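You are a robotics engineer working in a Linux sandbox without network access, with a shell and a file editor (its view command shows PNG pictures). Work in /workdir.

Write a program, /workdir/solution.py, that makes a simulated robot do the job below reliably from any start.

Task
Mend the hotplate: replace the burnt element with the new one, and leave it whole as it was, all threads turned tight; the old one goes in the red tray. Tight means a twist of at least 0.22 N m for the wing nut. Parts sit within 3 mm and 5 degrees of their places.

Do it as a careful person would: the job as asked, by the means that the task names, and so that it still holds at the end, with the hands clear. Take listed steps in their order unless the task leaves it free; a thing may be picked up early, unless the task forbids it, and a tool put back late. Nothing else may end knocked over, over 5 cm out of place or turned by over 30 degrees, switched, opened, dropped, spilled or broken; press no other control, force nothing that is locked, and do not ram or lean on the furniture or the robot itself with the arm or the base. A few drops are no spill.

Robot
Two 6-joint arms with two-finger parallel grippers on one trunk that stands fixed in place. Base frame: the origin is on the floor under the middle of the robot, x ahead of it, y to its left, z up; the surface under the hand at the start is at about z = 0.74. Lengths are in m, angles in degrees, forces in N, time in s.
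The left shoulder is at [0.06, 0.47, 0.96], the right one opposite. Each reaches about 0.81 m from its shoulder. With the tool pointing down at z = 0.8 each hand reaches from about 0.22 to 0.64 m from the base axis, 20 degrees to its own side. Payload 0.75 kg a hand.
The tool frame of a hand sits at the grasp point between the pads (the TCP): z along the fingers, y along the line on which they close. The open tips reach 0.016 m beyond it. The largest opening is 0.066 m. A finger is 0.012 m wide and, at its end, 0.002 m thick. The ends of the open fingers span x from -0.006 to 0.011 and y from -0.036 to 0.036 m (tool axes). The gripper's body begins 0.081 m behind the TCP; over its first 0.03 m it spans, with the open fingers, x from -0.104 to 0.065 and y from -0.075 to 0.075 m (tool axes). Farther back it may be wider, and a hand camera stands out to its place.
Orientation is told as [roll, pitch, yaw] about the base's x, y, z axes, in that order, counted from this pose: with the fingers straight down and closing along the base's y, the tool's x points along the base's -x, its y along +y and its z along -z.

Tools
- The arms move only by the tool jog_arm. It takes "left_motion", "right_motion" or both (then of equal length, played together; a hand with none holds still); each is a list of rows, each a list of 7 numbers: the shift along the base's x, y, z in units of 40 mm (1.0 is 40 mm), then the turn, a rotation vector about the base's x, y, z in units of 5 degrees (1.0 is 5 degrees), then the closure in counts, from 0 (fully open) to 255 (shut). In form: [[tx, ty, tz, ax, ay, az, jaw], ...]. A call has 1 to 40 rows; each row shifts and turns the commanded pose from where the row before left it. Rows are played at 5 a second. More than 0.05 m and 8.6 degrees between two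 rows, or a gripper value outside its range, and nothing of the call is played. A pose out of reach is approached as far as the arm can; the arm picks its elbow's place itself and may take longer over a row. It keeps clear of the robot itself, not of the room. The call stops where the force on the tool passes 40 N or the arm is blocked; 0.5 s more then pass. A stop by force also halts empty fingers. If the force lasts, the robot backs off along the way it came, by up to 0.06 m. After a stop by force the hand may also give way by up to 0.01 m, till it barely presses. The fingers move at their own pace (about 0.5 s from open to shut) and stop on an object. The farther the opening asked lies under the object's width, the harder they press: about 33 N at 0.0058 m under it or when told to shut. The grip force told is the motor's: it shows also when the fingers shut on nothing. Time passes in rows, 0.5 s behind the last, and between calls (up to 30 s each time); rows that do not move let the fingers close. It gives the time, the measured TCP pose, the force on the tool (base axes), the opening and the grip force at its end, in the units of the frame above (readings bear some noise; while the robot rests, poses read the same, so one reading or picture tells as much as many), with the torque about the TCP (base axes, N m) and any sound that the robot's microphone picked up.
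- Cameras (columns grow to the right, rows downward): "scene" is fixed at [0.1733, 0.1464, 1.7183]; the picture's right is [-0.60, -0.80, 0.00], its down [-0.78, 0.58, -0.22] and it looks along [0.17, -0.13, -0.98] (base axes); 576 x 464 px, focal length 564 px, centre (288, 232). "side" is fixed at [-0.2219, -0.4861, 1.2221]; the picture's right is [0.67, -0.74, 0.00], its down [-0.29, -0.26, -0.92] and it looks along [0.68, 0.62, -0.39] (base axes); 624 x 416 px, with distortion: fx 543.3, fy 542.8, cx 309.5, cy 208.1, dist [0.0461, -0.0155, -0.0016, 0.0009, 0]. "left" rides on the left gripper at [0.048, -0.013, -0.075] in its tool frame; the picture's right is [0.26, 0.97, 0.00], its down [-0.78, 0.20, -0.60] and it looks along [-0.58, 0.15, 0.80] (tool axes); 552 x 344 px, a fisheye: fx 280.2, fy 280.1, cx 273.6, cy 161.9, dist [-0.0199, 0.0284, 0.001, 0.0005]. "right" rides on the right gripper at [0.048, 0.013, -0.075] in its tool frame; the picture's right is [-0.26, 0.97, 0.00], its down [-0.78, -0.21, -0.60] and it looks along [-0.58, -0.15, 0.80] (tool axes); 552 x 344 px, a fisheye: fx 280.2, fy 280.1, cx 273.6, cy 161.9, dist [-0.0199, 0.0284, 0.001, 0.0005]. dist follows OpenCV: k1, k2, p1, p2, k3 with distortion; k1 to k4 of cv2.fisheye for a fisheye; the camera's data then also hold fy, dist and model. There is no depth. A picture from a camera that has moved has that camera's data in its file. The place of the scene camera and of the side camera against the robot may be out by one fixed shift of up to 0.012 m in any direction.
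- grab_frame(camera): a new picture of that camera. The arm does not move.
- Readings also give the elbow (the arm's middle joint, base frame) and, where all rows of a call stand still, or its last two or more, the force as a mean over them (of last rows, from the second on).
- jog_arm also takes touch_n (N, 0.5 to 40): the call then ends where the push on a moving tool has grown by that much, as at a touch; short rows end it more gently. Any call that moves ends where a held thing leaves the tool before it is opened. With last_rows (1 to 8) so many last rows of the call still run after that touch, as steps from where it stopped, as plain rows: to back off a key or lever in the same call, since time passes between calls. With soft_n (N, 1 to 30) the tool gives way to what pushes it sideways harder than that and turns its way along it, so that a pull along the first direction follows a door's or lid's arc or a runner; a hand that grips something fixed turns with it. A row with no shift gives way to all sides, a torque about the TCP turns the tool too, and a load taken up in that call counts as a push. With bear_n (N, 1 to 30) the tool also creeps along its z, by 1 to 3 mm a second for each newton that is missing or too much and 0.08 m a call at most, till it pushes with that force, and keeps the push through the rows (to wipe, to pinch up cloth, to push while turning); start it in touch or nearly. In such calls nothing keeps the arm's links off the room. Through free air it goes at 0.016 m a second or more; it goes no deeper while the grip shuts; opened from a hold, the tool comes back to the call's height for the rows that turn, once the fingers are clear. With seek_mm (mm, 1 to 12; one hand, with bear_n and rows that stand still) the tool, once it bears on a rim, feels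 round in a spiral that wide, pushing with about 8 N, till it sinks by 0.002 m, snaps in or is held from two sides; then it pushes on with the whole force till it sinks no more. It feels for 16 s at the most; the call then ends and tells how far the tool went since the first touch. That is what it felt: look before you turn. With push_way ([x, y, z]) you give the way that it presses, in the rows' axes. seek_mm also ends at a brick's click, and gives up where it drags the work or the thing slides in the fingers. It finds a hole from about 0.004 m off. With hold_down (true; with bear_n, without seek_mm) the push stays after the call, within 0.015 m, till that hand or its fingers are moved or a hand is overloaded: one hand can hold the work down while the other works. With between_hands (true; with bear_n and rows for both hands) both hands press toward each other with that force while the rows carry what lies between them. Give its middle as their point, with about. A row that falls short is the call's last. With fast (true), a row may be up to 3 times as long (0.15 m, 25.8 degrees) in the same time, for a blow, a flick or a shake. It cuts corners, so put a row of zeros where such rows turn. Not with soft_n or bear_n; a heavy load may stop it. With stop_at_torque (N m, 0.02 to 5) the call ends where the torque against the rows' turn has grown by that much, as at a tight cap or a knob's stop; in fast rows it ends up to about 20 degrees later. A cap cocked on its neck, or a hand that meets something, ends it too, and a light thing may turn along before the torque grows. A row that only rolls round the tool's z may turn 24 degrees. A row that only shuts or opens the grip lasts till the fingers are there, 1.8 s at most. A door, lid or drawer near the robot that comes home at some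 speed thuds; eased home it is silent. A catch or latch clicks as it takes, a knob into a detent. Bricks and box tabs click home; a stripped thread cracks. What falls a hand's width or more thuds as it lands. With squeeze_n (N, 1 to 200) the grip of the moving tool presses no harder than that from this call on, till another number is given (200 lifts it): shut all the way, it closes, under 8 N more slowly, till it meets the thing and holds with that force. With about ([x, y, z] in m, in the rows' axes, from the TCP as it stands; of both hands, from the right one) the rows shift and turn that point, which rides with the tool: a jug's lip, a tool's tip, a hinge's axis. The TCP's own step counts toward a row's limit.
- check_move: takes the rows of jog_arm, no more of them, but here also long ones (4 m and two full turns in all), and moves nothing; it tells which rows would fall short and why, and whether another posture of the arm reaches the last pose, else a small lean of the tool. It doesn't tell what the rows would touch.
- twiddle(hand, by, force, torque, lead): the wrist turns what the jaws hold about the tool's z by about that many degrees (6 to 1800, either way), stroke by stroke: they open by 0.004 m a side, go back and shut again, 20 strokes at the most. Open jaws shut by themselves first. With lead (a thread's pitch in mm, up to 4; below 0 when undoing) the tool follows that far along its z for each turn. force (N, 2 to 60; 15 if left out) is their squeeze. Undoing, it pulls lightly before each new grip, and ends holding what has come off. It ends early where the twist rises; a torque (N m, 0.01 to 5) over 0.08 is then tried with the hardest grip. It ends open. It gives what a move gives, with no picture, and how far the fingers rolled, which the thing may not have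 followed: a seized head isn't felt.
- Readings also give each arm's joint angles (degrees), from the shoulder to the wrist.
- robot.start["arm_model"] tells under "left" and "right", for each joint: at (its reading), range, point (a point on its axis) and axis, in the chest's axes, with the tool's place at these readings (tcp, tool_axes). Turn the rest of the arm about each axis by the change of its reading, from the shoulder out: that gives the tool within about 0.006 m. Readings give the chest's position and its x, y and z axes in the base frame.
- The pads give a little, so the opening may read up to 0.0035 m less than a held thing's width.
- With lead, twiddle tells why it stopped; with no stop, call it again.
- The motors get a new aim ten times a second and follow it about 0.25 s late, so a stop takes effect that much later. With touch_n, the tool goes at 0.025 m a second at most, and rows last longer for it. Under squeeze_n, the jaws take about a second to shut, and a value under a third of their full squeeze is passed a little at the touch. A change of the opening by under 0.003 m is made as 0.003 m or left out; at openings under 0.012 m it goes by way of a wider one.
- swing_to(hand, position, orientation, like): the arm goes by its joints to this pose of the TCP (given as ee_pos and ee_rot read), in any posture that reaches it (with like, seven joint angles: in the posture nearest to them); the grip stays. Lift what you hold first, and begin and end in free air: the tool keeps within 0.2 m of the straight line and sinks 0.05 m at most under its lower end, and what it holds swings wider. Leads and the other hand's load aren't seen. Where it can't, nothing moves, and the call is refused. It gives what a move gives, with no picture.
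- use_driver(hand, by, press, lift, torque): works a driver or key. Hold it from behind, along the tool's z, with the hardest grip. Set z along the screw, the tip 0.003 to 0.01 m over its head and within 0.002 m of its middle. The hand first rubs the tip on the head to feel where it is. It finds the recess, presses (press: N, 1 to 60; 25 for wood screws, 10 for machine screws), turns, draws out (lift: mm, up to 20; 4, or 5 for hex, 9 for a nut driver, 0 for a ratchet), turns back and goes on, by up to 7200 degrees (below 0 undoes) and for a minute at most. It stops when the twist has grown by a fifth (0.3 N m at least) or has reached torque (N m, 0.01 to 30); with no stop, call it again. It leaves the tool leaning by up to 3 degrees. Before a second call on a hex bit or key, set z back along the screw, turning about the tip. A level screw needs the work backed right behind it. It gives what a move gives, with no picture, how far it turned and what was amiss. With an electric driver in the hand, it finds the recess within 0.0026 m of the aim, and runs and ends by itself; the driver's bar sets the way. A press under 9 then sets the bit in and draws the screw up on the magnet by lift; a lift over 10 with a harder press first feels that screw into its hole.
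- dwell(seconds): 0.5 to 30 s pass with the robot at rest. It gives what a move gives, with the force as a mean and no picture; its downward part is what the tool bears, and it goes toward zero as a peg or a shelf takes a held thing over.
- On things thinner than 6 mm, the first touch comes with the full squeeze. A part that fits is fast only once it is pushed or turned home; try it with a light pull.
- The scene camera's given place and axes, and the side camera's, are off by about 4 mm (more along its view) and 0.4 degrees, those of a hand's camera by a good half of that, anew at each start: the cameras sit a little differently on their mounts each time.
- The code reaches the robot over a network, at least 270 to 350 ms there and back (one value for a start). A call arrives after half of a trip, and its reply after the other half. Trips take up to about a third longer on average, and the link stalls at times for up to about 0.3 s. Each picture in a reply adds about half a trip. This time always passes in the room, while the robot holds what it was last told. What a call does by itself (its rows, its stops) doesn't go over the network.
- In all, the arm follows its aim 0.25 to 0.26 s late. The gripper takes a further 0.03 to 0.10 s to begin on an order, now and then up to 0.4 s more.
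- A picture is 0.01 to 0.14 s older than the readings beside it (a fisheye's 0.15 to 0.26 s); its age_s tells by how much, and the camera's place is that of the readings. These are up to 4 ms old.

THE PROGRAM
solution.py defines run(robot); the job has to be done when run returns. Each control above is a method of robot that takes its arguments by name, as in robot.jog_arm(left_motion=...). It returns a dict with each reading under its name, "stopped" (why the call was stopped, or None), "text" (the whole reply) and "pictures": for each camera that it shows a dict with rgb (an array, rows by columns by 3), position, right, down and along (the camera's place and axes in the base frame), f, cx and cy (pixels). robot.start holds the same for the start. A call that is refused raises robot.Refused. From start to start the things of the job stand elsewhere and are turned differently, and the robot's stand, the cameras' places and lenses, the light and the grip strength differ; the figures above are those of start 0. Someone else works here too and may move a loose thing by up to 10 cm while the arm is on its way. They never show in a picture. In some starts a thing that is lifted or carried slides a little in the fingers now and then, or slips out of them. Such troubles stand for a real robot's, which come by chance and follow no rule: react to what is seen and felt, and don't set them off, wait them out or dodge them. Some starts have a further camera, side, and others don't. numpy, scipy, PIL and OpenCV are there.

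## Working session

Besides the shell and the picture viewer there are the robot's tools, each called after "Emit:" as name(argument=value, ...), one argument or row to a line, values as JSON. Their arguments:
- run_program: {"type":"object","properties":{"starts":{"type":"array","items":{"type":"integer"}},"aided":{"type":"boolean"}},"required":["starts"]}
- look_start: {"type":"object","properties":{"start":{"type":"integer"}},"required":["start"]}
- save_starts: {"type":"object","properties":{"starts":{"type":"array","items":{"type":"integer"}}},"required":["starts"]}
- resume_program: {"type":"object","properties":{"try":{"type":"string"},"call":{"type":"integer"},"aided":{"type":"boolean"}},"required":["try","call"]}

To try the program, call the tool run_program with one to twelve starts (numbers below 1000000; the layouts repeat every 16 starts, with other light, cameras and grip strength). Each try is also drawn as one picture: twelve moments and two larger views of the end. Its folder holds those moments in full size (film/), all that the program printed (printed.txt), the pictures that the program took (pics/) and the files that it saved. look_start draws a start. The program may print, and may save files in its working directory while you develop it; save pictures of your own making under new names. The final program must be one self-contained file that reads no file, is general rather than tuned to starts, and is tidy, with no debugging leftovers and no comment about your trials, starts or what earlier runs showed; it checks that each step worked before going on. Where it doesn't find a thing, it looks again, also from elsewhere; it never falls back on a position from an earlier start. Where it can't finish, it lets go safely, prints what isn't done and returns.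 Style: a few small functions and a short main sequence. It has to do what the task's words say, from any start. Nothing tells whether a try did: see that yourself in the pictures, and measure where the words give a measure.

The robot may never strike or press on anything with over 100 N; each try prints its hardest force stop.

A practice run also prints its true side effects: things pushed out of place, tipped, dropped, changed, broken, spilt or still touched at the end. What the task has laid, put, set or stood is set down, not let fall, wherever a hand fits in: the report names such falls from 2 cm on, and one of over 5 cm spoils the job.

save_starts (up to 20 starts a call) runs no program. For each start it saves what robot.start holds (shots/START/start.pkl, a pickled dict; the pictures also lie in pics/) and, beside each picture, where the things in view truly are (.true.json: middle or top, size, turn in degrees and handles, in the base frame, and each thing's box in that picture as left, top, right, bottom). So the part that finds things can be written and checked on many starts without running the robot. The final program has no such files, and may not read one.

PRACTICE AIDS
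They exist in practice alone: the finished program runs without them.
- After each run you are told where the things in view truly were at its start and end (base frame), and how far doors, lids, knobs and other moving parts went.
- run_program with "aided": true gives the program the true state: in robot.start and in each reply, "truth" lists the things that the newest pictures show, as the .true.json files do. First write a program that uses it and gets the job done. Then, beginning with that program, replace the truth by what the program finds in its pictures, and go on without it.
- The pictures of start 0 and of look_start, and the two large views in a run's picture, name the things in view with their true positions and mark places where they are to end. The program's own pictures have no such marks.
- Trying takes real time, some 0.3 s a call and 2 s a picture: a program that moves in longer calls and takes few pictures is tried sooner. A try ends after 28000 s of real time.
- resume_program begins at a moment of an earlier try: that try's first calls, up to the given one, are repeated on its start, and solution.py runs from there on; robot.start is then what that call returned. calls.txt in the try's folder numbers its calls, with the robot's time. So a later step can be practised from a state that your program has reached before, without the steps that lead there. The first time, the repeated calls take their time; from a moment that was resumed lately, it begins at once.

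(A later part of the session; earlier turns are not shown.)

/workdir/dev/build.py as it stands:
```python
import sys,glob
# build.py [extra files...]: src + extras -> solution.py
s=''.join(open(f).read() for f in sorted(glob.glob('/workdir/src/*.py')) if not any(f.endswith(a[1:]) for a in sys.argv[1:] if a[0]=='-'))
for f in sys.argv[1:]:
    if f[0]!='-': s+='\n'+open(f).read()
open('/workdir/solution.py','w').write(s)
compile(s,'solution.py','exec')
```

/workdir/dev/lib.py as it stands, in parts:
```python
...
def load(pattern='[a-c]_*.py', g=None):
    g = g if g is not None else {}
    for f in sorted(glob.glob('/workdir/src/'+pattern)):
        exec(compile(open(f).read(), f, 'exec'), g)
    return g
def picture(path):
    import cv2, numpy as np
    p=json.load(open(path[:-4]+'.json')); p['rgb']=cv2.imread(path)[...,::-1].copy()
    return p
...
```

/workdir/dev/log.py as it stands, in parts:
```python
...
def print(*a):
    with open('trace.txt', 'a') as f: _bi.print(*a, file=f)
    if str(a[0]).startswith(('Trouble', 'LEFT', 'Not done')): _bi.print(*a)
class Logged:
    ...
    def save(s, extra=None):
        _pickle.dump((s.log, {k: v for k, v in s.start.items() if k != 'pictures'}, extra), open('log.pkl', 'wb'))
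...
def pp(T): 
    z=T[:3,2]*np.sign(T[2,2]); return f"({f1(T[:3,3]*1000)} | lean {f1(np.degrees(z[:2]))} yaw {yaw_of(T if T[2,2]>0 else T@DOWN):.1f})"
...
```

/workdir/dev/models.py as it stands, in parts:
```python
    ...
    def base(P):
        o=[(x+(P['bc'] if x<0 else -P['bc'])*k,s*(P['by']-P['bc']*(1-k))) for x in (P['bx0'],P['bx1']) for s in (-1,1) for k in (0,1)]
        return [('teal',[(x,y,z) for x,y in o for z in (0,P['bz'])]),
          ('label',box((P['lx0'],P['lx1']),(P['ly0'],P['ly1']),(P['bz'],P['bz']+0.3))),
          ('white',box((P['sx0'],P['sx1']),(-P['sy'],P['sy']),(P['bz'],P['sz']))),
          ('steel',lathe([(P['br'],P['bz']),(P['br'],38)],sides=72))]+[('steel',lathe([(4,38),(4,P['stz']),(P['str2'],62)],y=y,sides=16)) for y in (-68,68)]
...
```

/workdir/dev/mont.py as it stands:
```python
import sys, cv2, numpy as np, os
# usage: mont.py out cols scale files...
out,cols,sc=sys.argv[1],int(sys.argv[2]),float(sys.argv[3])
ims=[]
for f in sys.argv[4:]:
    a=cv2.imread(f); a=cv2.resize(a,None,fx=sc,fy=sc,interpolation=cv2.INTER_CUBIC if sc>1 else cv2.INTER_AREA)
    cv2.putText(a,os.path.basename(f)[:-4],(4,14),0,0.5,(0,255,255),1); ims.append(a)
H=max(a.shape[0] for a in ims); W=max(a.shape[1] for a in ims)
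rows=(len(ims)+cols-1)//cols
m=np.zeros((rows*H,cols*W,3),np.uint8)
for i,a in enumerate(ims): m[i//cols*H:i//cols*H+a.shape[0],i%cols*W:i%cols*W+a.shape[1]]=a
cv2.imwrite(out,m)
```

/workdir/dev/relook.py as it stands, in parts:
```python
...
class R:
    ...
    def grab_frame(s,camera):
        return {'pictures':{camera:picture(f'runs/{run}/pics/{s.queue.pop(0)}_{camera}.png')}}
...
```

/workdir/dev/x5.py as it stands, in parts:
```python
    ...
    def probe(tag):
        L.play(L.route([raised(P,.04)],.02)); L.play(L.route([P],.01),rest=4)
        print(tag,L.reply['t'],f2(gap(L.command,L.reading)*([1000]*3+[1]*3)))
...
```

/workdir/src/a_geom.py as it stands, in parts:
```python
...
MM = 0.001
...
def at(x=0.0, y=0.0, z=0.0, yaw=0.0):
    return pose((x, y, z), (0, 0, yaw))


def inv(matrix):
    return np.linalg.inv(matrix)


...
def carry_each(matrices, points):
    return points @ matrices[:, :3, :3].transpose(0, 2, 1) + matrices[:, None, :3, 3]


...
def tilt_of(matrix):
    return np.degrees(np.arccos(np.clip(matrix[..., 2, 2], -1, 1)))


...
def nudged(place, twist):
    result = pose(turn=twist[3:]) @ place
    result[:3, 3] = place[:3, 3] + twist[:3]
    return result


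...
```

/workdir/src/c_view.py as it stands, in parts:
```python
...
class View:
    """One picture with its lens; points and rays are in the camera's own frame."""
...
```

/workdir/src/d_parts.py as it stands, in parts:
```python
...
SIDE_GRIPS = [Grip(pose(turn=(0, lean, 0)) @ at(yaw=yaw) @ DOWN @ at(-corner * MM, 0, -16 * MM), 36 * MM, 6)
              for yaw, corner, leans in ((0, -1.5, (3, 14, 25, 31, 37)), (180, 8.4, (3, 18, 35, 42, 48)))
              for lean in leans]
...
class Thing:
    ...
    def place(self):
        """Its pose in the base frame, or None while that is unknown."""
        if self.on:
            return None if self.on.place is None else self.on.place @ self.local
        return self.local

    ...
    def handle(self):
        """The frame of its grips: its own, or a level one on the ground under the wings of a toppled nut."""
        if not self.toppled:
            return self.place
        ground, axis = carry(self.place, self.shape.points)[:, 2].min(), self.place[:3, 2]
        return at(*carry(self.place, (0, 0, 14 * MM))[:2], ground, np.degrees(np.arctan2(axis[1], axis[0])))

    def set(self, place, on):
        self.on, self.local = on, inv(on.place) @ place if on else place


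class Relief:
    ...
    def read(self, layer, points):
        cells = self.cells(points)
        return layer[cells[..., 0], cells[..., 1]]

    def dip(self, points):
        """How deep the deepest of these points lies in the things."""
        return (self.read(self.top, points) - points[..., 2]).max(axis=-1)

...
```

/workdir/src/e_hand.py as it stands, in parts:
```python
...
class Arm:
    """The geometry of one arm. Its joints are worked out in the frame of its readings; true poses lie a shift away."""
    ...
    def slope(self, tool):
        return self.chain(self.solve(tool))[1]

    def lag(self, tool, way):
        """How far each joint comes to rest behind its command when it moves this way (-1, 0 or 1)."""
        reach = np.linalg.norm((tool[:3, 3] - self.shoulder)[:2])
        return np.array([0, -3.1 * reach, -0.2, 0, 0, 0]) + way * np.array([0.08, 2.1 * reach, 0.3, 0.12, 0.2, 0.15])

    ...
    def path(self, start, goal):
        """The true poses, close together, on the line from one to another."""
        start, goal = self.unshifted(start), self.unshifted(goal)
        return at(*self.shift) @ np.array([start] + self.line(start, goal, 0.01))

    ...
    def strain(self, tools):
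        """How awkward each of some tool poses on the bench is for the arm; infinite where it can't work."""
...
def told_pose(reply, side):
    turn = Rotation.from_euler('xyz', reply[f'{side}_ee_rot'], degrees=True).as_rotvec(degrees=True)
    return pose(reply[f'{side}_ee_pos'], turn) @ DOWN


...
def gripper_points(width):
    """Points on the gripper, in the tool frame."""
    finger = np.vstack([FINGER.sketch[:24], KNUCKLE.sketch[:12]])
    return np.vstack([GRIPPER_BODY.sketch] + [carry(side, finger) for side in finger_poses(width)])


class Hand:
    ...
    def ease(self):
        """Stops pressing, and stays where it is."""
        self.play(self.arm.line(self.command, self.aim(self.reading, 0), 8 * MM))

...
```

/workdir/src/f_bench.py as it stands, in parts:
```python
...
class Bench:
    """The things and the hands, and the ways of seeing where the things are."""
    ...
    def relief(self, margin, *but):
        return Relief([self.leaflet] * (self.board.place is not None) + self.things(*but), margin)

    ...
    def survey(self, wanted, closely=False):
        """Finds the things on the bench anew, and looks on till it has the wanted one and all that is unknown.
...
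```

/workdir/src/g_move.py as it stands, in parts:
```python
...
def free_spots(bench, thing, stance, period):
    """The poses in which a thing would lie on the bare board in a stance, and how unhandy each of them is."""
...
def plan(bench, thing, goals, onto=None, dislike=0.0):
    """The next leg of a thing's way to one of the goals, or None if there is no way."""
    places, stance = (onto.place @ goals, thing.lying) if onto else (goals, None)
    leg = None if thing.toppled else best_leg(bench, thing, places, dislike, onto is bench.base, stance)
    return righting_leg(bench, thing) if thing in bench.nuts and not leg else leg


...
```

```bash
cd /workdir
cp solution.py dev/final_v4.py; rm -rf src_old7; cp -r src src_old7; ls runs/038_start617/pics | grep png | sort -n | tr '\n' ' '; echo; tail -75 runs/038_start617/calls.txt | tr '\n' ';'; python3 dev/mont.py tmp/f617.png 4 0.7 $(ls runs/038_start617/pics/*.png | sort -t/ -k4 -n | tail -24 | head -16)
```

```text
000_left.png 000_right.png 000_scene.png 000_side.png 012_scene.png 016_left.png 018_left.png 022_left.png 025_left.png 033_left.png 039_left.png 049_left.png 058_left.png 068_left.png 074_left.png 083_left.png 093_left.png 099_left.png 105_left.png 112_left.png 121_left.png 129_left.png 140_left.png 142_left.png 155_left.png 158_left.png 160_left.png 170_left.png 174_left.png 178_left.png 180_left.png 189_left.png 199_left.png 210_left.png 218_left.png 227_left.png 234_left.png 245_left.png 254_left.png 261_left.png 267_left.png 279_left.png 288_left.png 294_left.png 304_left.png 309_scene.png 310_scene.png 311_side.png 313_left.png 315_left.png 317_left.png 322_scene.png 323_scene.png 324_scene.png 325_side.png 327_left.png 329_left.png 331_left.png 335_scene.png 338_right.png 340_right.png 344_scene.png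 
223 439.0 s jog_arm;224 441.9 s jog_arm;225 442.2 s grab_frame;226 444.4 s jog_arm;227 446.2 s jog_arm;228 447.8 s jog_arm;229 449.9 s jog_arm;230 452.0 s jog_arm;231 453.5 s jog_arm;232 455.2 s jog_arm;233 457.4 s jog_arm;234 460.5 s jog_arm;235 463.4 s jog_arm;236 463.8 s grab_frame;237 465.9 s jog_arm;238 467.8 s jog_arm;239 469.3 s jog_arm;240 470.7 s jog_arm;241 472.8 s jog_arm;242 475.9 s jog_arm;243 478.8 s jog_arm;244 479.1 s grab_frame;245 481.5 s jog_arm;246 483.4 s jog_arm;247 485.5 s jog_arm;248 488.7 s jog_arm;249 491.6 s jog_arm;250 491.9 s grab_frame;251 494.1 s jog_arm;252 495.9 s jog_arm;253 497.4 s jog_arm;254 499.5 s jog_arm;255 502.6 s jog_arm;256 505.4 s jog_arm;257 508.4 s jog_arm;258 510.3 s jog_arm;259 510.7 s grab_frame;260 514.7 s jog_arm;261 516.9 s jog_arm;262 521.6 s jog_arm;263 522.0 s grab_frame;264 525.2 s grab_frame;265 526.1 s grab_frame;266 529.4 s jog_arm;267 529.8 s grab_frame;268 534.5 s jog_arm;269 534.9 s grab_frame;270 540.2 s jog_arm;271 540.5 s grab_frame;272 546.1 s jog_arm;273 548.8 s jog_arm;274 553.1 s jog_arm;275 553.4 s grab_frame;276 555.9 s grab_frame;277 558.3 s grab_frame;278 559.2 s grab_frame;279 562.7 s jog_arm;280 563.1 s grab_frame;281 568.0 s jog_arm;282 568.4 s grab_frame;283 573.5 s jog_arm;284 573.9 s grab_frame;285 579.5 s jog_arm;286 582.1 s jog_arm;287 586.4 s jog_arm;288 586.8 s grab_frame;289 590.5 s jog_arm;290 595.2 s jog_arm;291 595.6 s grab_frame;292 598.6 s jog_arm;293 599.0 s grab_frame;294 602.3 s jog_arm;295 604.6 s jog_arm;296 608.7 s jog_arm;297 609.0 s grab_frame;
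```

View /workdir/tmp/f617.png

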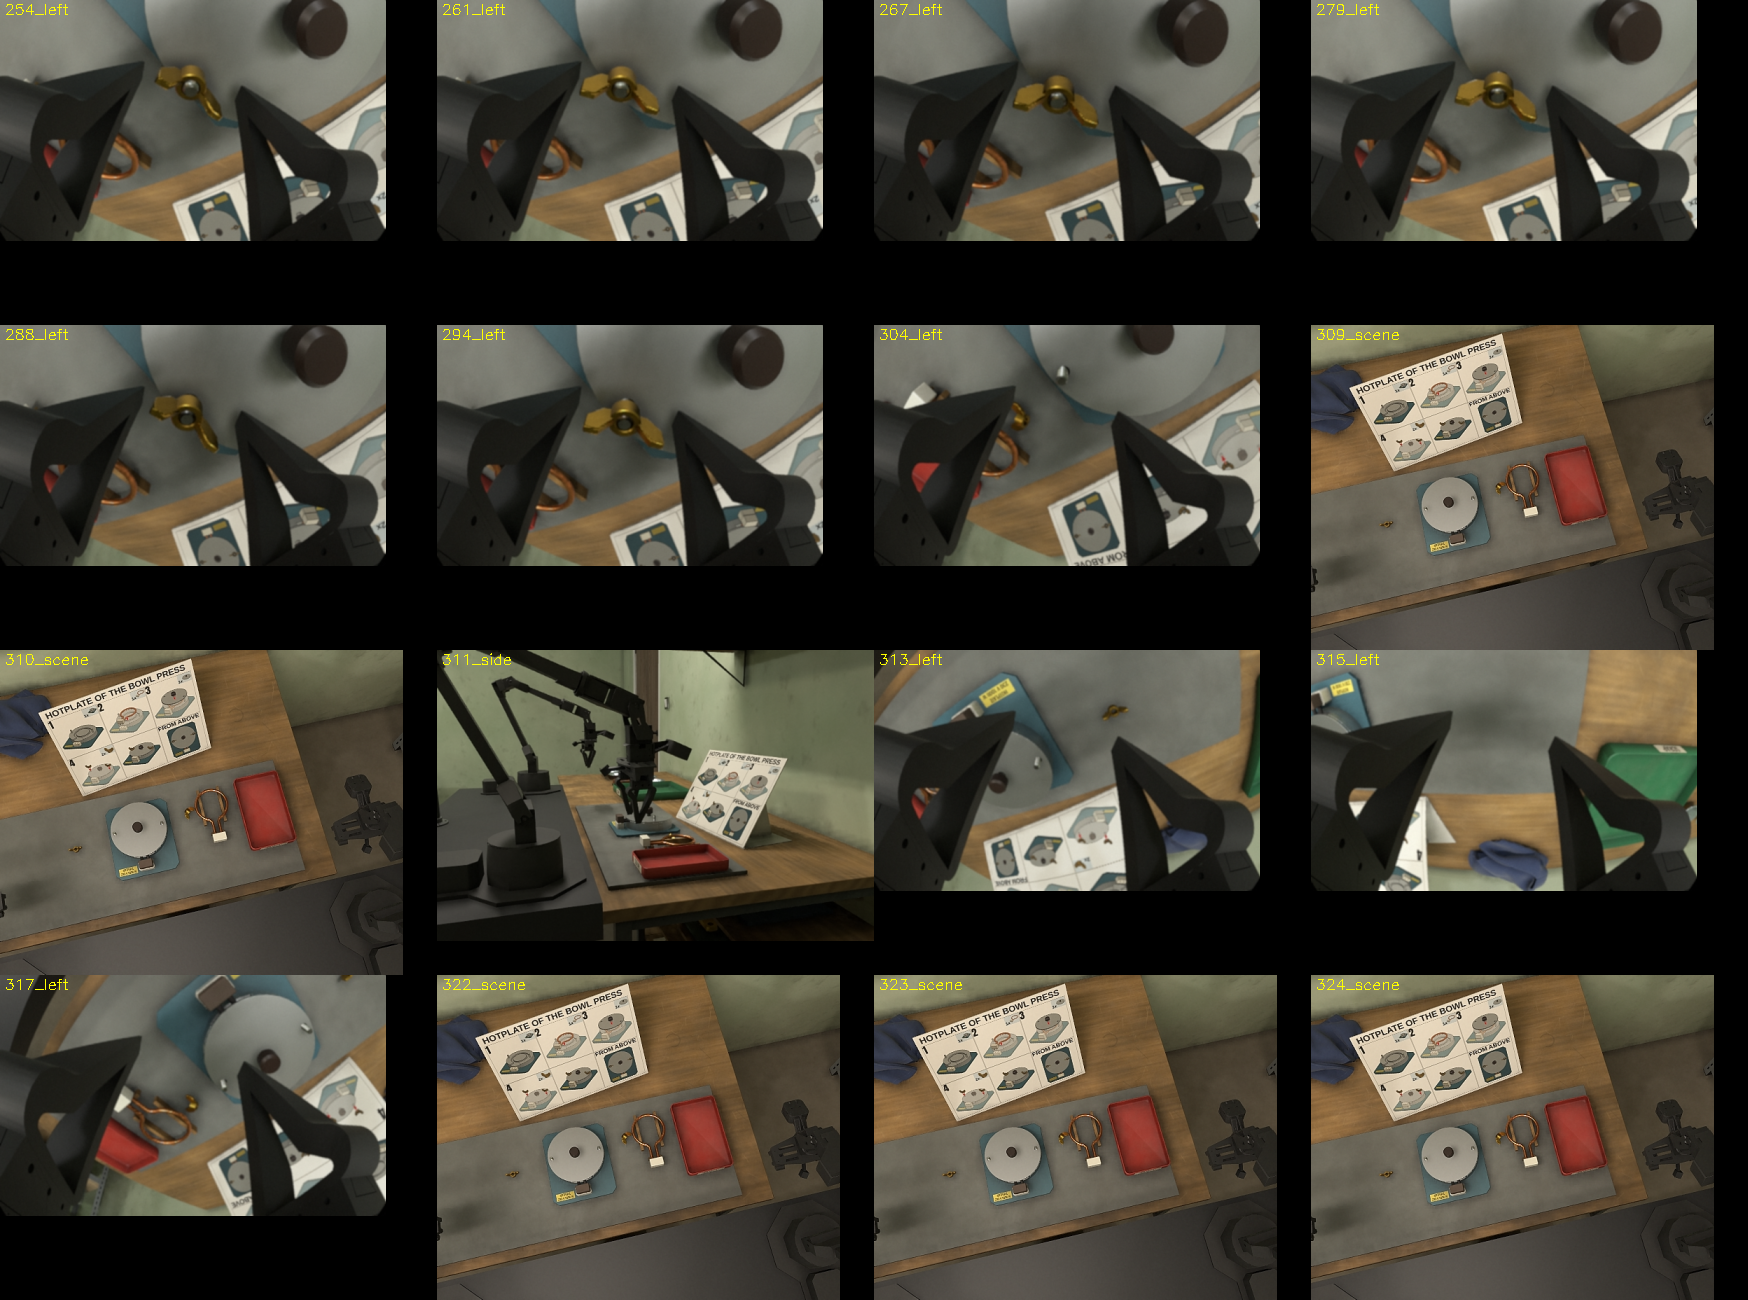

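```bash
cd /workdir && cat > dev/probe.py <<'EOF'
def run(robot):
    s = robot.start
    print('t', s['t'], 'stopped', s.get('stopped'))
    for k in ('ee_pos', 'ee_rot', 'contact_force', 'moment', 'grip_width', 'joint angles'):
        print(k, s.get('left_' + k))
    print([l for l in s.get('text', '').split('\n') if not l.startswith(('left_', 'right_', 'chest', 't:', 'right joints'))])
    r = robot.grab_frame(camera='left')
    print([(t['name'], t.get('centre'), t['yaw'], t.get('tilt')) for t in r.get('truth', []) if 'nut' in t['name']])
    r = robot.grab_frame(camera='side')
    print([(t['name'], t.get('centre'), t['yaw'], t.get('tilt')) for t in r.get('truth', []) if 'nut' in t['name']])
EOF
cp dev/probe.py solution.py; sed -n 1,80p src/d_parts.py
```

```text
# ---------------------------------------------------------------- the parts
# The hotplate's frame stands on the board under the cover's middle, with the socket toward -x.
# Cover, elements and board are drawn where they belong in that frame; nuts and tray have theirs at their feet.

TABLE_TOP, BOARD_TOP = 0.740, 0.752
STUD_Y = (68 * MM, -68 * MM)
COVER_TOP, THREAD_TOP, PITCH = 43 * MM, 50.7 * MM, 1.25 * MM
TRAY_ON_BOARD = at(-20 * MM, -367 * MM)


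def arc(radius, end, count):
    return [(radius * np.cos(a), radius * np.sin(a)) for a in np.radians(np.linspace(-end, end, count))]


def element_shape(plug_paint, tube_paint):
    leg = [(-92, 9.1), (-54, 9.1), (-51, 10)]
    path = [(x, -y) for x, y in leg] + arc(46.4, 159.5, 25) + leg[::-1]
    return Shape([(plug_paint, box((-113.2, -91.8), (-18.7, 18.7), (30, 52.3)))]
                 + [('mirror', lathe([(2, 18), (2, 30)], -102.5, y, sides=6)) for y in (-9, 9)]
                 + [(tube_paint, piece) for piece in tube([(x, y, 34) for x, y in path], 3.85)], 1.5)


def tray_shape():
    def posts(radius, z):
        return [(np.sign(np.cos(corner)) * 100 + radius * np.cos(corner + a),
                 np.sign(np.sin(corner)) * 57.5 + radius * np.sin(corner + a), z)
                for corner in np.radians([45, 135, 225, 315]) for a in np.radians([-45, 0, 45])]

    wall = np.stack([posts(7, 0), posts(10, 27), posts(10, 30), posts(7, 30), posts(4, 4)], axis=1)
    return Shape([('red', posts(7, 0) + posts(7, 4))]
                 + [('red', np.vstack(pair)) for pair in zip(wall, np.roll(wall, 1, axis=0))])


BASE = Shape([('teal', box((-128, 88), (-77.3, 77.3), (0, 8)) + box((-113.3, 73.3), (-92, 92), (0, 8))),
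              ('label', box((-116.3, -96), (29, 81.2), (8, 8.3))),
              ('white', box((-115, -90), (-21.6, 21.6), (8, 30))),
              ('mirror', lathe([(80, 8), (80, 39.5)], sides=48))]
             + [('steel', lathe([(4, 38), (4, 59), (2.5, 62)], y=y / MM, sides=16)) for y in STUD_Y])
COVER = Shape([('steel', lathe([(79.8, 38), (79.8, 42.6)], sides=72)),
               ('mirror', lathe([(6.5, 43), (6.5, 54)], sides=12)),
               ('knob', lathe([(13.9, 54), (13.9, 69.2), (10.8, 72.5)]))]
              + [('hole', lathe([(4.8, 42.6), (4.8, 42.7)], y=y / MM, sides=32)) for y in STUD_Y])
WING = [(7, 0.5), (18.4, 10.3), (18.8, 20.7), (12.3, 21), (7, 12.3)]
NUT = Shape([('brass', lathe([(7.9, 0), (7.9, 9.8)]))]
            + [('brass', [(x, side * y, z) for y, z in WING for x in (-1.6, 1.6)]) for side in (-1, 1)], 1.0)
NEW, BURNT, TRAY = element_shape('white', 'copper'), element_shape('scorched', 'soot'), tray_shape()
BOARD = Shape([('board', box((-215, 135), (-440, 440), (-12, 0))), ('wood', box((-58, -50), (-242, -198), (0, 16)))]
              + [('wood', box((-25, 85), (y - 4, y + 4), (0, 16))) for y in (-190, -250)])
LEAFLET_ROOM = Shape([('mirror', box((140 + 14 * k, 400), (-440, 440), (0, 40 * (k + 1)))) for k in range(7)], 50)
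FINGER = Shape([('finger', box((-1.5, 8.4), (0, 1.75), (16,)) + box((-21.9, 20.2), (5.5, 26), (-42,)))])
KNUCKLE = Shape([('mirror', box((-26, 25), (3, 31), (-70, -37)))])
GRIPPER_BODY = Shape([('mirror', box((-35, 35), (-75, 75), (-170, -81))),
                      ('mirror', box((-115, -35), (-28, 28), (-140, -88))),
                      ('mirror', box((35, 66), (-30, 30), (-100, -62)))], 10)

Grip = namedtuple('Grip', 'tool width bother')
PAD = at(z=-9 * MM)  # the tool frame, seen from the middle of the pads
LEANS = (0, 4, -4, 8, -8, 13, -13, 19, -19, 26, -26, 34, -34)


def grips(x, z, width, yaws):
    """Ways to hold a thing with the pads at (x, 0, z) of its frame; yaws tells how much bother each yaw is."""
    return [Grip(at(x * MM, 0, z * MM, yaw) @ pose(turn=(0, lean, 0)) @ DOWN @ PAD, width * MM,
                 bother + (lean / 10) ** 2) for yaw, bother in yaws.items() for lean in LEANS]


# An element is held by its plug, or by its legs where the plug is out of reach.
ELEMENT_GRIPS = (grips(-102.5, 41, 37.4, {0: 0, 180: 3}) + grips(-102.5, 47, 21.4, {90: 4, -90: 4})
                 + grips(-62, 34, 25.9, {0: 30, 180: 30}))
COVER_GRIPS = grips(0, 60, 27.4, {0: 0, 180: 0, 30: 2, -30: 2, 150: 2, -150: 2})
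NUT_GRIPS = grips(0, 13, 37.0, {0: 0, 180: 0}) + grips(0, 11.5, 15.0, {90: 14, -90: 14})
# A toppled nut is taken by its wing tips with a corner of the fingers on the ground, leaning toward its top.
SIDE_GRIPS = [Grip(pose(turn=(0, lean, 0)) @ at(yaw=yaw) @ DOWN @ at(-corner * MM, 0, -16 * MM), 36 * MM, 6)
              for yaw, corner, leans in ((0, -1.5, (3, 14, 25, 31, 37)), (180, 8.4, (3, 18, 35, 42, 48)))
              for lean in leans]
ON_ITS_SIDE = [pose(turn=(0, tilt, 0)) @ at(yaw=roll) for tilt, roll in ((90, 18), (90, -18), (115, 0))]
```

Emit:
resume_program(
  try="038_start617",
  call=255,
  aided=true,
)

```text
start 617: the program ran to its end; ended at 504 s after 2 calls; force stops 0; side effects: hot nut is still touched; picture: runs/039_start617/film.png
truly, at the start (base frame, m): new element middle [0.439, -0.14, 0.774], turned -90.0 degrees; plate cover middle [0.44, 0.08, 0.808], turned -90.0 degrees; wing nut middle [0.44, 0.148, 0.806], turned -90.0 degrees; wing nut middle [0.44, 0.012, 0.806], turned -90.0 degrees; burnt element middle [0.409, 0.08, 0.788], turned -90.0 degrees; hot tray top [0.42, -0.287, 0.756], turned -90.0 degrees; hotplate middle [0.42, 0.08, 0.783], turned -90.0 degrees; repair board middle [0.4, 0.08, 0.754], turned -90.0 degrees; red tray middle [0.42, -0.287, 0.767], turned -90.0 degrees
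truly, at the end (base frame, m): new element middle [0.439, -0.14, 0.774], turned -90.0 degrees; plate cover middle [0.44, 0.081, 0.808], turned -90.0 degrees; wing nut middle [0.432, 0.272, 0.763], turned -89.0 degrees; wing nut middle [0.445, 0.012, 0.826], turned -145.0 degrees; burnt element middle [0.409, 0.08, 0.788], turned -90.0 degrees; hot tray top [0.42, -0.287, 0.756], turned -90.0 degrees; hotplate middle [0.42, 0.08, 0.783], turned -90.0 degrees; repair board middle [0.4, 0.08, 0.754], turned -90.0 degrees; hotplate leaflet middle [0.72, 0.038, 0.873], turned -81.0 degrees; red tray middle [0.42, -0.287, 0.767], turned -90.0 degrees; electrical parts board middle [0.755, 0.08, 0.573], turned -90.0 degrees
t 502.6 stopped None
ee_pos [0.4418, 0.0085, 0.8369]
ee_rot [-5.8, 2.3, 40.8]
contact_force [4.7, -3.3, -0.7]
moment [0.18, 0.19, -0.04]
grip_width 0.0148
joint angles [49.6, 56.0, 0.0, 42.2, 2.4, 76.0, 90.1]
["left joints allow a turn about the tool's z of: [260.0, -80.0]"]
[('wing nut', [0.432, 0.272, 0.763], -89.0, 0), ('wing nut', [0.445, 0.012, 0.826], -145.0, 7)]
[('wing nut', [0.432, 0.272, 0.763], -89.0, 0), ('wing nut', [0.445, 0.012, 0.826], -145.0, 7)]
```

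```bash
cd /workdir && python3 dev/build.py && md5sum solution.py
cat > dev/drift.py <<'EOF'
import pickle,glob,numpy as np
np.set_printoptions(precision=1,suppress=True,linewidth=200)
rows=[]
for f in sorted(glob.glob('runs/02[1-9]_*/log.pkl')+glob.glob('runs/03*_*/log.pkl')):
    log,st,_=pickle.load(open(f,'rb'))
    seqs=[];cur=[]
    for i,(name,kw,r) in enumerate(log):
        if name!='jog_arm' or i==0: continue
        side='left' if 'left_motion' in kw else 'right'; M=np.array(kw[side+'_motion'])
        prev=next(l[2] for l in log[:i][::-1] if l[0]!='grab_frame')
        turn=M[:,5].sum()*5
        if abs(turn)>60 and (M[:,6]==255).all() and 0.012<prev[side+'_grip_width']<0.018 and abs(M[:,:2].sum(0)).max()<0.3:
            d=(np.array(r[side+'_ee_pos'])-prev[side+'_ee_pos'])*1000
            item=(f.split('/')[1],i+1,turn,*d,r[side+'_grip_width']*1000,r['stopped'] is not None,prev[side+'_contact_force'][2],r[side+'_contact_force'][2])
            if cur and (i-cur[-1][1]>25 or np.sign(turn)!=np.sign(cur[-1][2]) or len(cur)>=12 and i-cur[-1][1]>22): seqs.append(cur); cur=[]
            cur.append(item)
    seqs.append(cur)
    for s in seqs:
        for k,x in enumerate(s): rows.append((len(s)-k,k,len(s))+x)
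pickle.dump(rows,open('tmp/drift.pkl','wb'))
for name,sel in [('undo, last',lambda r:r[5]>0 and r[0]==1 and r[2]>10),('undo, last but one',lambda r:r[5]>0 and r[0]==2 and r[2]>10),('undo, others',lambda r:r[5]>0 and r[0]>2),('do, first',lambda r:r[5]<0 and r[1]==0),('do, others',lambda r:r[5]<0 and r[1]>0)]:
    A=np.array([r[6:10] for r in rows if sel(r) and r[9]>12]); lost=sum(1 for r in rows if sel(r) and r[9]<=12)
    print(name,len(A),'lost grip',lost,' dz',np.percentile(A[:,2],[0,10,50,90,97,99,100]),' side',np.percentile(np.hypot(A[:,0],A[:,1]),[50,90,99,100]))
for r in sorted((r for r in rows if r[5]>0 and r[9]>12),key=lambda r:-r[8])[:14]: print(r[:5],np.array(r[5:],float))
EOF
python3 dev/drift.py; sed -n 1,150p src/e_hand.py | grep -n "def lag" -A16; grep -n "def rolls" -A16 src/e_hand.py; grep -n "def ease" -B16 -A14 src/e_hand.py
```

```text
138129df631512409534c267297c8dca  solution.py
undo, last 99 lost grip 1  dz [-1.  -0.2  0.4  1.5  2.6  4.5  6.2]  side [1.3 2.6 3.7 3.7]
undo, last but one 100 lost grip 0  dz [-0.6  0.   0.4  1.2  1.8  2.   5.2]  side [1.6 3.  4.6 5. ]
undo, others 1211 lost grip 3  dz [-1.   0.3  0.5  0.8  1.1  2.   4.7]  side [1.5 3.1 4.5 6.4]
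do, first 98 lost grip 0  dz [-1.7 -1.  -0.6 -0.2  0.1  0.4  0.7]  side [1.4 4.1 6.7 7.2]
do, others 1151 lost grip 3  dz [-1.8 -0.9 -0.5  0.1  0.9  2.   3.1]  side [1.9 4.7 6.2 8. ]
(1, 13, 14, '023_start54', 255) [180.3   0.6  -0.8   6.2  14.8   0.    0.3  -2.7]
(1, 3, 4, '022_start41', 293) [178.   -4.1  -3.2   5.4  13.9   0.   -0.1  -2.6]
(2, 12, 14, '023_start54', 247) [179.9   1.5   0.6   5.2  14.8   0.   -0.1   0.3]
(3, 7, 10, '022_start41', 214) [181.1  -3.   -2.3   4.7  13.9   0.   -1.  -11.6]
(1, 13, 14, '022_start38', 240) [179.8  -1.5  -0.6   4.5  14.8   0.   -0.5  -2.3]
(1, 13, 14, '023_start58', 264) [181.1  -0.3   0.5   3.5  14.8   0.   -0.8   0.3]
(6, 4, 10, '022_start41', 195) [179.9  -3.3  -2.5   3.2  13.9   0.    0.   -8.5]
(3, 8, 11, '036_start425', 217) [180.5   0.4   0.5   3.2  13.8   0.    0.1  -6.4]
(7, 7, 14, '021_start29', 301) [180.4  -0.2  -0.5   3.1  13.9   0.    0.3  -6.3]
(3, 12, 15, '023_start57', 255) [180.9  -0.5  -0.8   2.9  14.8   0.    0.4  -1.2]
(3, 11, 14, '022_start29', 248) [180.    0.9   0.8   2.6  13.9   0.    0.5 -10.5]
(6, 9, 15, '023_start57', 233) [181.6  -0.9  -1.    2.6  13.9   0.   -5.1  -5.7]
(1, 13, 14, '023_start52', 237) [180.1   2.1   1.7   2.5  14.8   0.    0.7  -5.6]
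(12, 2, 14, '023_start58', 176) [173.8   1.9   1.3   2.5  14.8   0.   -2.8  -5.3]
82:    def lag(self, tool, way):
83-        """How far each joint comes to rest behind its command when it moves this way (-1, 0 or 1)."""
84-        reach = np.linalg.norm((tool[:3, 3] - self.shoulder)[:2])
85-        return np.array([0, -3.1 * reach, -0.2, 0, 0, 0]) + way * np.array([0.08, 2.1 * reach, 0.3, 0.12, 0.2, 0.15])
86-
87-    def line(self, start, goal, pace):
88-        """Poses along a straight line; the wrist rolls the way that its range allows."""
89-        spin = (self.solve(goal)[5] - self.solve(start)[5]) * self.roll_sign
90-        spin += wrap(turn_of(inv(start) @ goal)[2] - spin)
91-        twist = gap(goal @ at(yaw=-spin), start)
92-        count = np.ceil(max(np.linalg.norm(twist[:3]) / pace, (np.linalg.norm(twist[3:]) + abs(spin)) / 8.4, 1))
93-        return [nudged(start, twist * t) @ at(yaw=spin * t) for t in np.arange(1, count + 1) / count]
94-
95-    def path(self, start, goal):
96-        """The true poses, close together, on the line from one to another."""
97-        start, goal = self.unshifted(start), self.unshifted(goal)
98-        return at(*self.shift) @ np.array([start] + self.line(start, goal, 0.01))
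297:    def rolls(self, angle, pace=22, rise=0.0):
298-        """Rows that roll the wrist alone, counterclockwise from above for a positive angle."""
299-        count = max(1, np.ceil(abs(angle) / pace))
300-        return [raised(self.command, rise * t) @ at(yaw=-angle * t) for t in np.arange(1, count + 1) / count]
301-
302-    def grip(self, width):
303-        self.play([width], rest=4)
304-        return float(self['grip_width'])
305-
306-    def fingers(self, shapes=(FINGER, KNUCKLE)):
307-        """The fingers, in the camera's frame."""
308-        return [(shape, self.mount @ side) for shape in shapes for side in finger_poses(float(self['grip_width']))]
309-
310-    @property
311-    def camera(self):
312-        """From the base frame to the camera's."""
313-        return self.mount @ inv(self.place)
277-            raise Trouble(f'the {self.side} hand does not get to its place')
278-
279-    def force(self, goal, limit, wrist=True, step=3 * MM):
280-        """Pushes or pulls the tool straight up or down to goal, ever harder up to limit; returns what is left."""
281-        effort, left = 0.0, (goal - self.place)[2, 3]
282-        sign = np.sign(left)
283-        most = limit + (13 if sign > 0 else 4)  # the joints' friction reads as force, too
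284-        while left * sign > 0.5 * MM and effort < 1.5 * limit + 6 and -sign * self['contact_force'][2] < most:
285-            turns = self.turns_for(gap(raised(goal, sign * step - left), self.place), wrist)
286-            stopped = self.turn_joints(turns, np.clip(turns / 0.1, -1, 1), sign * effort)
287-            gone, left = sign * (left - (goal - self.place)[2, 3]), (goal - self.place)[2, 3]
288-            effort = max(0.0, effort + 5 * (1 - gone / (0.6 * step)))
289-            if stopped:
290-                break
291-        return left * sign
292-
293:    def ease(self):
294-        """Stops pressing, and stays where it is."""
295-        self.play(self.arm.line(self.command, self.aim(self.reading, 0), 8 * MM))
296-
297-    def rolls(self, angle, pace=22, rise=0.0):
298-        """Rows that roll the wrist alone, counterclockwise from above for a positive angle."""
299-        count = max(1, np.ceil(abs(angle) / pace))
300-        return [raised(self.command, rise * t) @ at(yaw=-angle * t) for t in np.arange(1, count + 1) / count]
301-
302-    def grip(self, width):
303-        self.play([width], rest=4)
304-        return float(self['grip_width'])
305-
306-    def fingers(self, shapes=(FINGER, KNUCKLE)):
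307-        """The fingers, in the camera's frame."""
```

```bash
cd /workdir && cat > dev/drift2.py <<'EOF'
import sys; sys.path.insert(0,'/workdir/dev')
from lib import *
import pickle,glob,numpy as np
g=load('*.py'); globals().update(g)
np.set_printoptions(precision=1,suppress=True,linewidth=200)
rows=pickle.load(open('tmp/drift.pkl','rb'))
want={}
for r in rows: want.setdefault(r[3],{})[r[4]]=r
out=[]
for run,calls in want.items():
    log,st,_=pickle.load(open(f'runs/{run}/log.pkl','rb'))
    if 'arm_model' not in st or st['t']>0: continue
    arms={s:Arm(st,s) for s in ('left','right')}; cmd={}
    for i,(name,kw,r) in enumerate(log):
        if name=='swing_to': cmd[kw['hand']]=np.array(kw['position'])
        if name!='jog_arm': continue
        side='left' if 'left_motion' in kw else 'right'; M=np.array(kw[side+'_motion'])
        if i+1 in calls and cmd.get(side) is not None:
            prev=next(l[2] for l in log[:i][::-1] if l[0]!='grab_frame'); T=told_pose(prev,side); a=arms[side]
            neutral=nudged(T,a.slope(T)@a.lag(T,0))[:3,3]
            x=calls[i+1]; out.append((x[0],x[1],x[2],x[5],*((cmd[side]-neutral)*1000),*x[6:10],M[:,2].sum()*40,np.linalg.norm((T[:3,3]-a.shoulder)[:2])))
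        if r['stopped'] or 'out of reach' in r['text']: cmd[side]=None
        elif cmd.get(side) is not None: cmd[side]=cmd[side]+M[:,:3].sum(0)*0.04
A=np.array(out); np.save('tmp/drift2.npy',A); print(A.shape)
for name,sel in [('free',(A[:,3]>0)&(A[:,0]==1)&(A[:,2]>10)&(A[:,10]>12)),('on thread, undo',(A[:,3]>0)&(A[:,0]>2)&(A[:,10]>12)),('do',(A[:,3]<0)&(A[:,1]>2)&(A[:,10]>12))]:
    B=A[sel]; print(name,len(B),'command above neutral: pct',np.percentile(B[:,6],[0,10,50,90,99,100]))
    for lo,hi in [(-30,-6),(-6,-2),(-2,2),(2,6),(6,9),(9,12),(12,30)]:
        C=B[(B[:,6]>=lo)&(B[:,6]<hi)]
        if len(C): print(f'   {lo:4d}..{hi:3d} n {len(C):4d} dz med {np.median(C[:,9]):5.1f} min {C[:,9].min():5.1f} max {C[:,9].max():5.1f}  side med {np.median(np.hypot(C[:,7],C[:,8])):.1f} max {np.hypot(C[:,7],C[:,8]).max():.1f} narrow {np.mean(C[:,10]<14.3):.2f}')
print('lost grip:',A[A[:,10]<=12][:,[0,1,2,3,6,9]])
EOF
python3 dev/drift2.py
python3 - <<'EOF'
import sys; sys.path.insert(0,'/workdir/dev')
from lib import *
import numpy as np
g=load('*.py'); globals().update(g)
import pickle
st=pickle.load(open('/workdir/shots/9/start.pkl','rb'))
mount=inv(View(st['pictures']['left']).told)@told_pose(st,'left')
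for n in (254,261,267,279,288,294,304):
    T=View(picture(f'/workdir/runs/038_start617/pics/{n}_left.png')).told@mount; print(n,(T[:3,3]*1000).round(1))
EOF
```

```text
(2690, 13)
free 99 command above neutral: pct [-15.7  -9.9  -0.5   9.3  12.3  12.4]
    -30.. -6 n   29 dz med   0.1 min  -0.4 max   0.6  side med 1.6 max 3.7 narrow 0.00
     -6.. -2 n    6 dz med   0.5 min  -0.2 max   0.7  side med 1.2 max 3.3 narrow 0.00
     -2..  2 n   29 dz med   0.2 min  -1.0 max   1.1  side med 1.8 max 3.7 narrow 0.00
      2..  6 n    8 dz med   0.7 min   0.0 max   1.5  side med 1.2 max 2.5 narrow 0.00
      6..  9 n   16 dz med   0.9 min   0.1 max   4.5  side med 1.0 max 2.4 narrow 0.00
      9.. 12 n    9 dz med   2.0 min   1.0 max   6.2  side med 1.1 max 2.7 narrow 0.00
     12.. 30 n    2 dz med   2.3 min   1.0 max   3.5  side med 2.0 max 3.4 narrow 0.00
on thread, undo 1211 command above neutral: pct [-14.9 -10.4  -0.3  10.5  13.8  16. ]
    -30.. -6 n  400 dz med   0.4 min  -1.0 max   1.0  side med 1.7 max 5.7 narrow 0.09
     -6.. -2 n   72 dz med   0.5 min   0.0 max   0.9  side med 1.1 max 4.1 narrow 0.03
     -2..  2 n  316 dz med   0.5 min   0.0 max   1.3  side med 1.4 max 5.4 narrow 0.10
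      2..  6 n   75 dz med   0.6 min   0.2 max   1.5  side med 1.3 max 3.9 narrow 0.03
      6..  9 n  153 dz med   0.6 min   0.1 max   2.2  side med 1.6 max 5.9 narrow 0.08
      9.. 12 n  148 dz med   0.7 min   0.1 max   4.7  side med 1.5 max 6.4 narrow 0.14
     12.. 30 n   47 dz med   0.9 min   0.4 max   3.2  side med 1.2 max 4.8 narrow 0.23
do 956 command above neutral: pct [-14.4 -10.7  -1.3  10.5  13.4  15.5]
    -30.. -6 n  357 dz med  -0.7 min  -1.8 max   0.2  side med 1.9 max 8.0 narrow 0.17
     -6.. -2 n   85 dz med  -0.6 min  -1.3 max   0.2  side med 1.8 max 6.7 narrow 0.16
     -2..  2 n  211 dz med  -0.4 min  -1.1 max   1.7  side med 1.9 max 6.7 narrow 0.21
      2..  6 n   57 dz med  -0.3 min  -0.8 max   0.9  side med 1.9 max 6.0 narrow 0.26
      6..  9 n   93 dz med  -0.1 min  -0.9 max   2.0  side med 2.1 max 6.1 narrow 0.23
      9.. 12 n  119 dz med  -0.1 min  -0.9 max   2.6  side med 1.7 max 6.2 narrow 0.31
     12.. 30 n   34 dz med   0.2 min  -0.9 max   3.1  side med 2.0 max 6.6 narrow 0.44
lost grip: [[   2.    10.    12.  -201.1    8.4    4.6]
 [   5.     5.    10.   198.    10.9    6.6]
 [  15.     0.    15.   128.4  -13.1    1.3]
 [   6.     5.    11.   180.3   15.8    7.3]
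 [   1.    10.    11.   180.1   13.9    7.2]
 [  13.     1.    14.  -179.7   16.8    9.2]
 [   2.    12.    14.  -199.7   11.1    5.2]]
254 [439.3   7.2 824.8]
261 [441.7   9.7 822.6]
267 [441.4   9.7 814.9]
279 [440.1   9.1 819.9]
288 [439.9   9.  823.3]
294 [438.7   9.3 820.7]
304 [440.5   9.8 869.3]
```

```bash
cd /workdir
cat > dev/f617.py <<'EOF'
import sys; sys.path.insert(0,'/workdir/dev')
from lib import *
import numpy as np, pickle, glob
g=load('*.py'); exec(open('/workdir/dev/log.py').read(),g); del g['print']; globals().update({k:v for k,v in g.items() if k!='__builtins__'})
run='038_start617'
class R:
    start=pickle.load(open('shots/9/start.pkl','rb')); queue=[]
    def grab_frame(s,camera): return {'pictures':{camera:picture(f'runs/{run}/pics/{s.queue.pop(0)}_{camera}.png')}}
r=R(); b=Bench(r); b.park=lambda *a:None
r.queue=['012']; b.survey(None)
b.nuts[0].set(b.base.place@at(-.008,.19),None)
r.queue=['309']; nut=b.nuts[1]; b.survey(nut)
H=lambda T: pp(inv(b.base.place)@T)
print('nut',H(nut.place),'tilt',tilt_of(nut.place),'handle',H(nut.handle),'new',H(b.new.place))
for label,but in (('all',[nut]),('without new',[nut,b.new])):
    rel=b.relief(3*MM,*but)
    for hand in b.hands:
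        T=np.array([nut.handle@k.tool for k in SIDE_GRIPS])
        print(label,hand.side,'strain',hand.arm.strain(T).round(1))
        for spare in (18,10): print('     dip',spare,(rel.dip(carry_each(T,gripper_points(.036+spare*MM)))*1000).round(0))
print(plan(b,nut,free_spots(b,nut,nut.lying,180)[0]))
EOF
python3 dev/f617.py; grep -n "def gripper_points" -B6 -A10 src/*.py | cut -d- -f3- | cut -c1-150; grep -n "def strain" -A22 src/e_hand.py
```

```text
nut (36.3 -144.7 9.6 | lean -43.7 -35.2 yaw -69.5) tilt 78.30974674712476 handle (25.6 -153.3 1.1 | lean 0.0 0.0 yaw -141.2) new (31.9 -220.6 -13.3 | lean 1.0 0.9 yaw 0.1)
all left strain [inf inf inf inf inf inf inf inf inf inf]
     dip 18 [22. 20. 20. 21. 21. 23. 22. 22. 22. 22.]
     dip 10 [20. 20. 20. 21. 21. 23. 22. 22. 22. 22.]
all right strain [inf inf inf inf inf 0.  1.7 inf inf inf]
     dip 18 [22. 20. 20. 21. 21. 23. 22. 22. 22. 22.]
     dip 10 [20. 20. 20. 21. 21. 23. 22. 22. 22. 22.]
without new left strain [inf inf inf inf inf inf inf inf inf inf]
     dip 18 [ 4.  5.  6.  7.  8. -1. -1.  3.  5.  6.]
     dip 10 [-2. -3. -3.  7.  8. -1. -1. -1.  1.  6.]
without new right strain [inf inf inf inf inf 0.  1.7 inf inf inf]
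     dip 18 [ 4.  5.  6.  7.  8. -1. -1.  3.  5.  6.]
     dip 10 [-2. -3. -3.  7.  8. -1. -1. -1.  1.  6.]
None


def finger_poses(width):
    return [np.diag([1, side, 1, 1]) @ at(y=width / 2) for side in (1, -1)]


src/e_hand.py:145:def gripper_points(width):
    """Points on the gripper, in the tool frame."""
    finger = np.vstack([FINGER.sketch[:24], KNUCKLE.sketch[:12]])
    return np.vstack([GRIPPER_BODY.sketch] + [carry(side, finger) for side in finger_poses(width)])


class Hand:
    """An arm with its gripper and camera. Poses given to it are true ones; it corrects its own readings."""

    def __init__(self, robot, side):
        self.robot, self.side, self.reply, self.arm = robot, side, robot.start, Arm(robot.start, side)
124:    def strain(self, tools):
125-        """How awkward each of some tool poses on the bench is for the arm; infinite where it can't work."""
126-        stretch = np.linalg.norm(self.wrist(tools) + (0, 0, 0.025), axis=-1)
127-        roll = wrap(yaw_of(tools @ DOWN) - self.bearing(tools))
128-        tilt, bend = tilt_of(tools @ DOWN), self.wrist_bend(tools)
129-        room = tools[:, 0, 3] - self.shoulder[0] - BODY_FRONT - 0.052 * np.abs(tools[:, 0, 1])
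130-        strain = (np.maximum(stretch - 0.555, 0) / 0.02) ** 2 + (roll / 110) ** 2 + (tilt / 14) ** 2
131-        strain += (np.maximum(0.03 - room, 0) / 0.01) ** 2 + (np.maximum(30 - bend, 0) / 6) ** 2
132-        works = (stretch < REACH) & (np.abs(roll) < 150) & (tilt < 54) & (room > 0) & (bend > 19) & (bend < 112)
133-        return np.where(works, strain, np.inf)
134-
135-
136-def told_pose(reply, side):
137-    turn = Rotation.from_euler('xyz', reply[f'{side}_ee_rot'], degrees=True).as_rotvec(degrees=True)
138-    return pose(reply[f'{side}_ee_pos'], turn) @ DOWN
139-
140-
141-def finger_poses(width):
142-    return [np.diag([1, side, 1, 1]) @ at(y=width / 2) for side in (1, -1)]
143-
144-
145-def gripper_points(width):
146-    """Points on the gripper, in the tool frame."""
```

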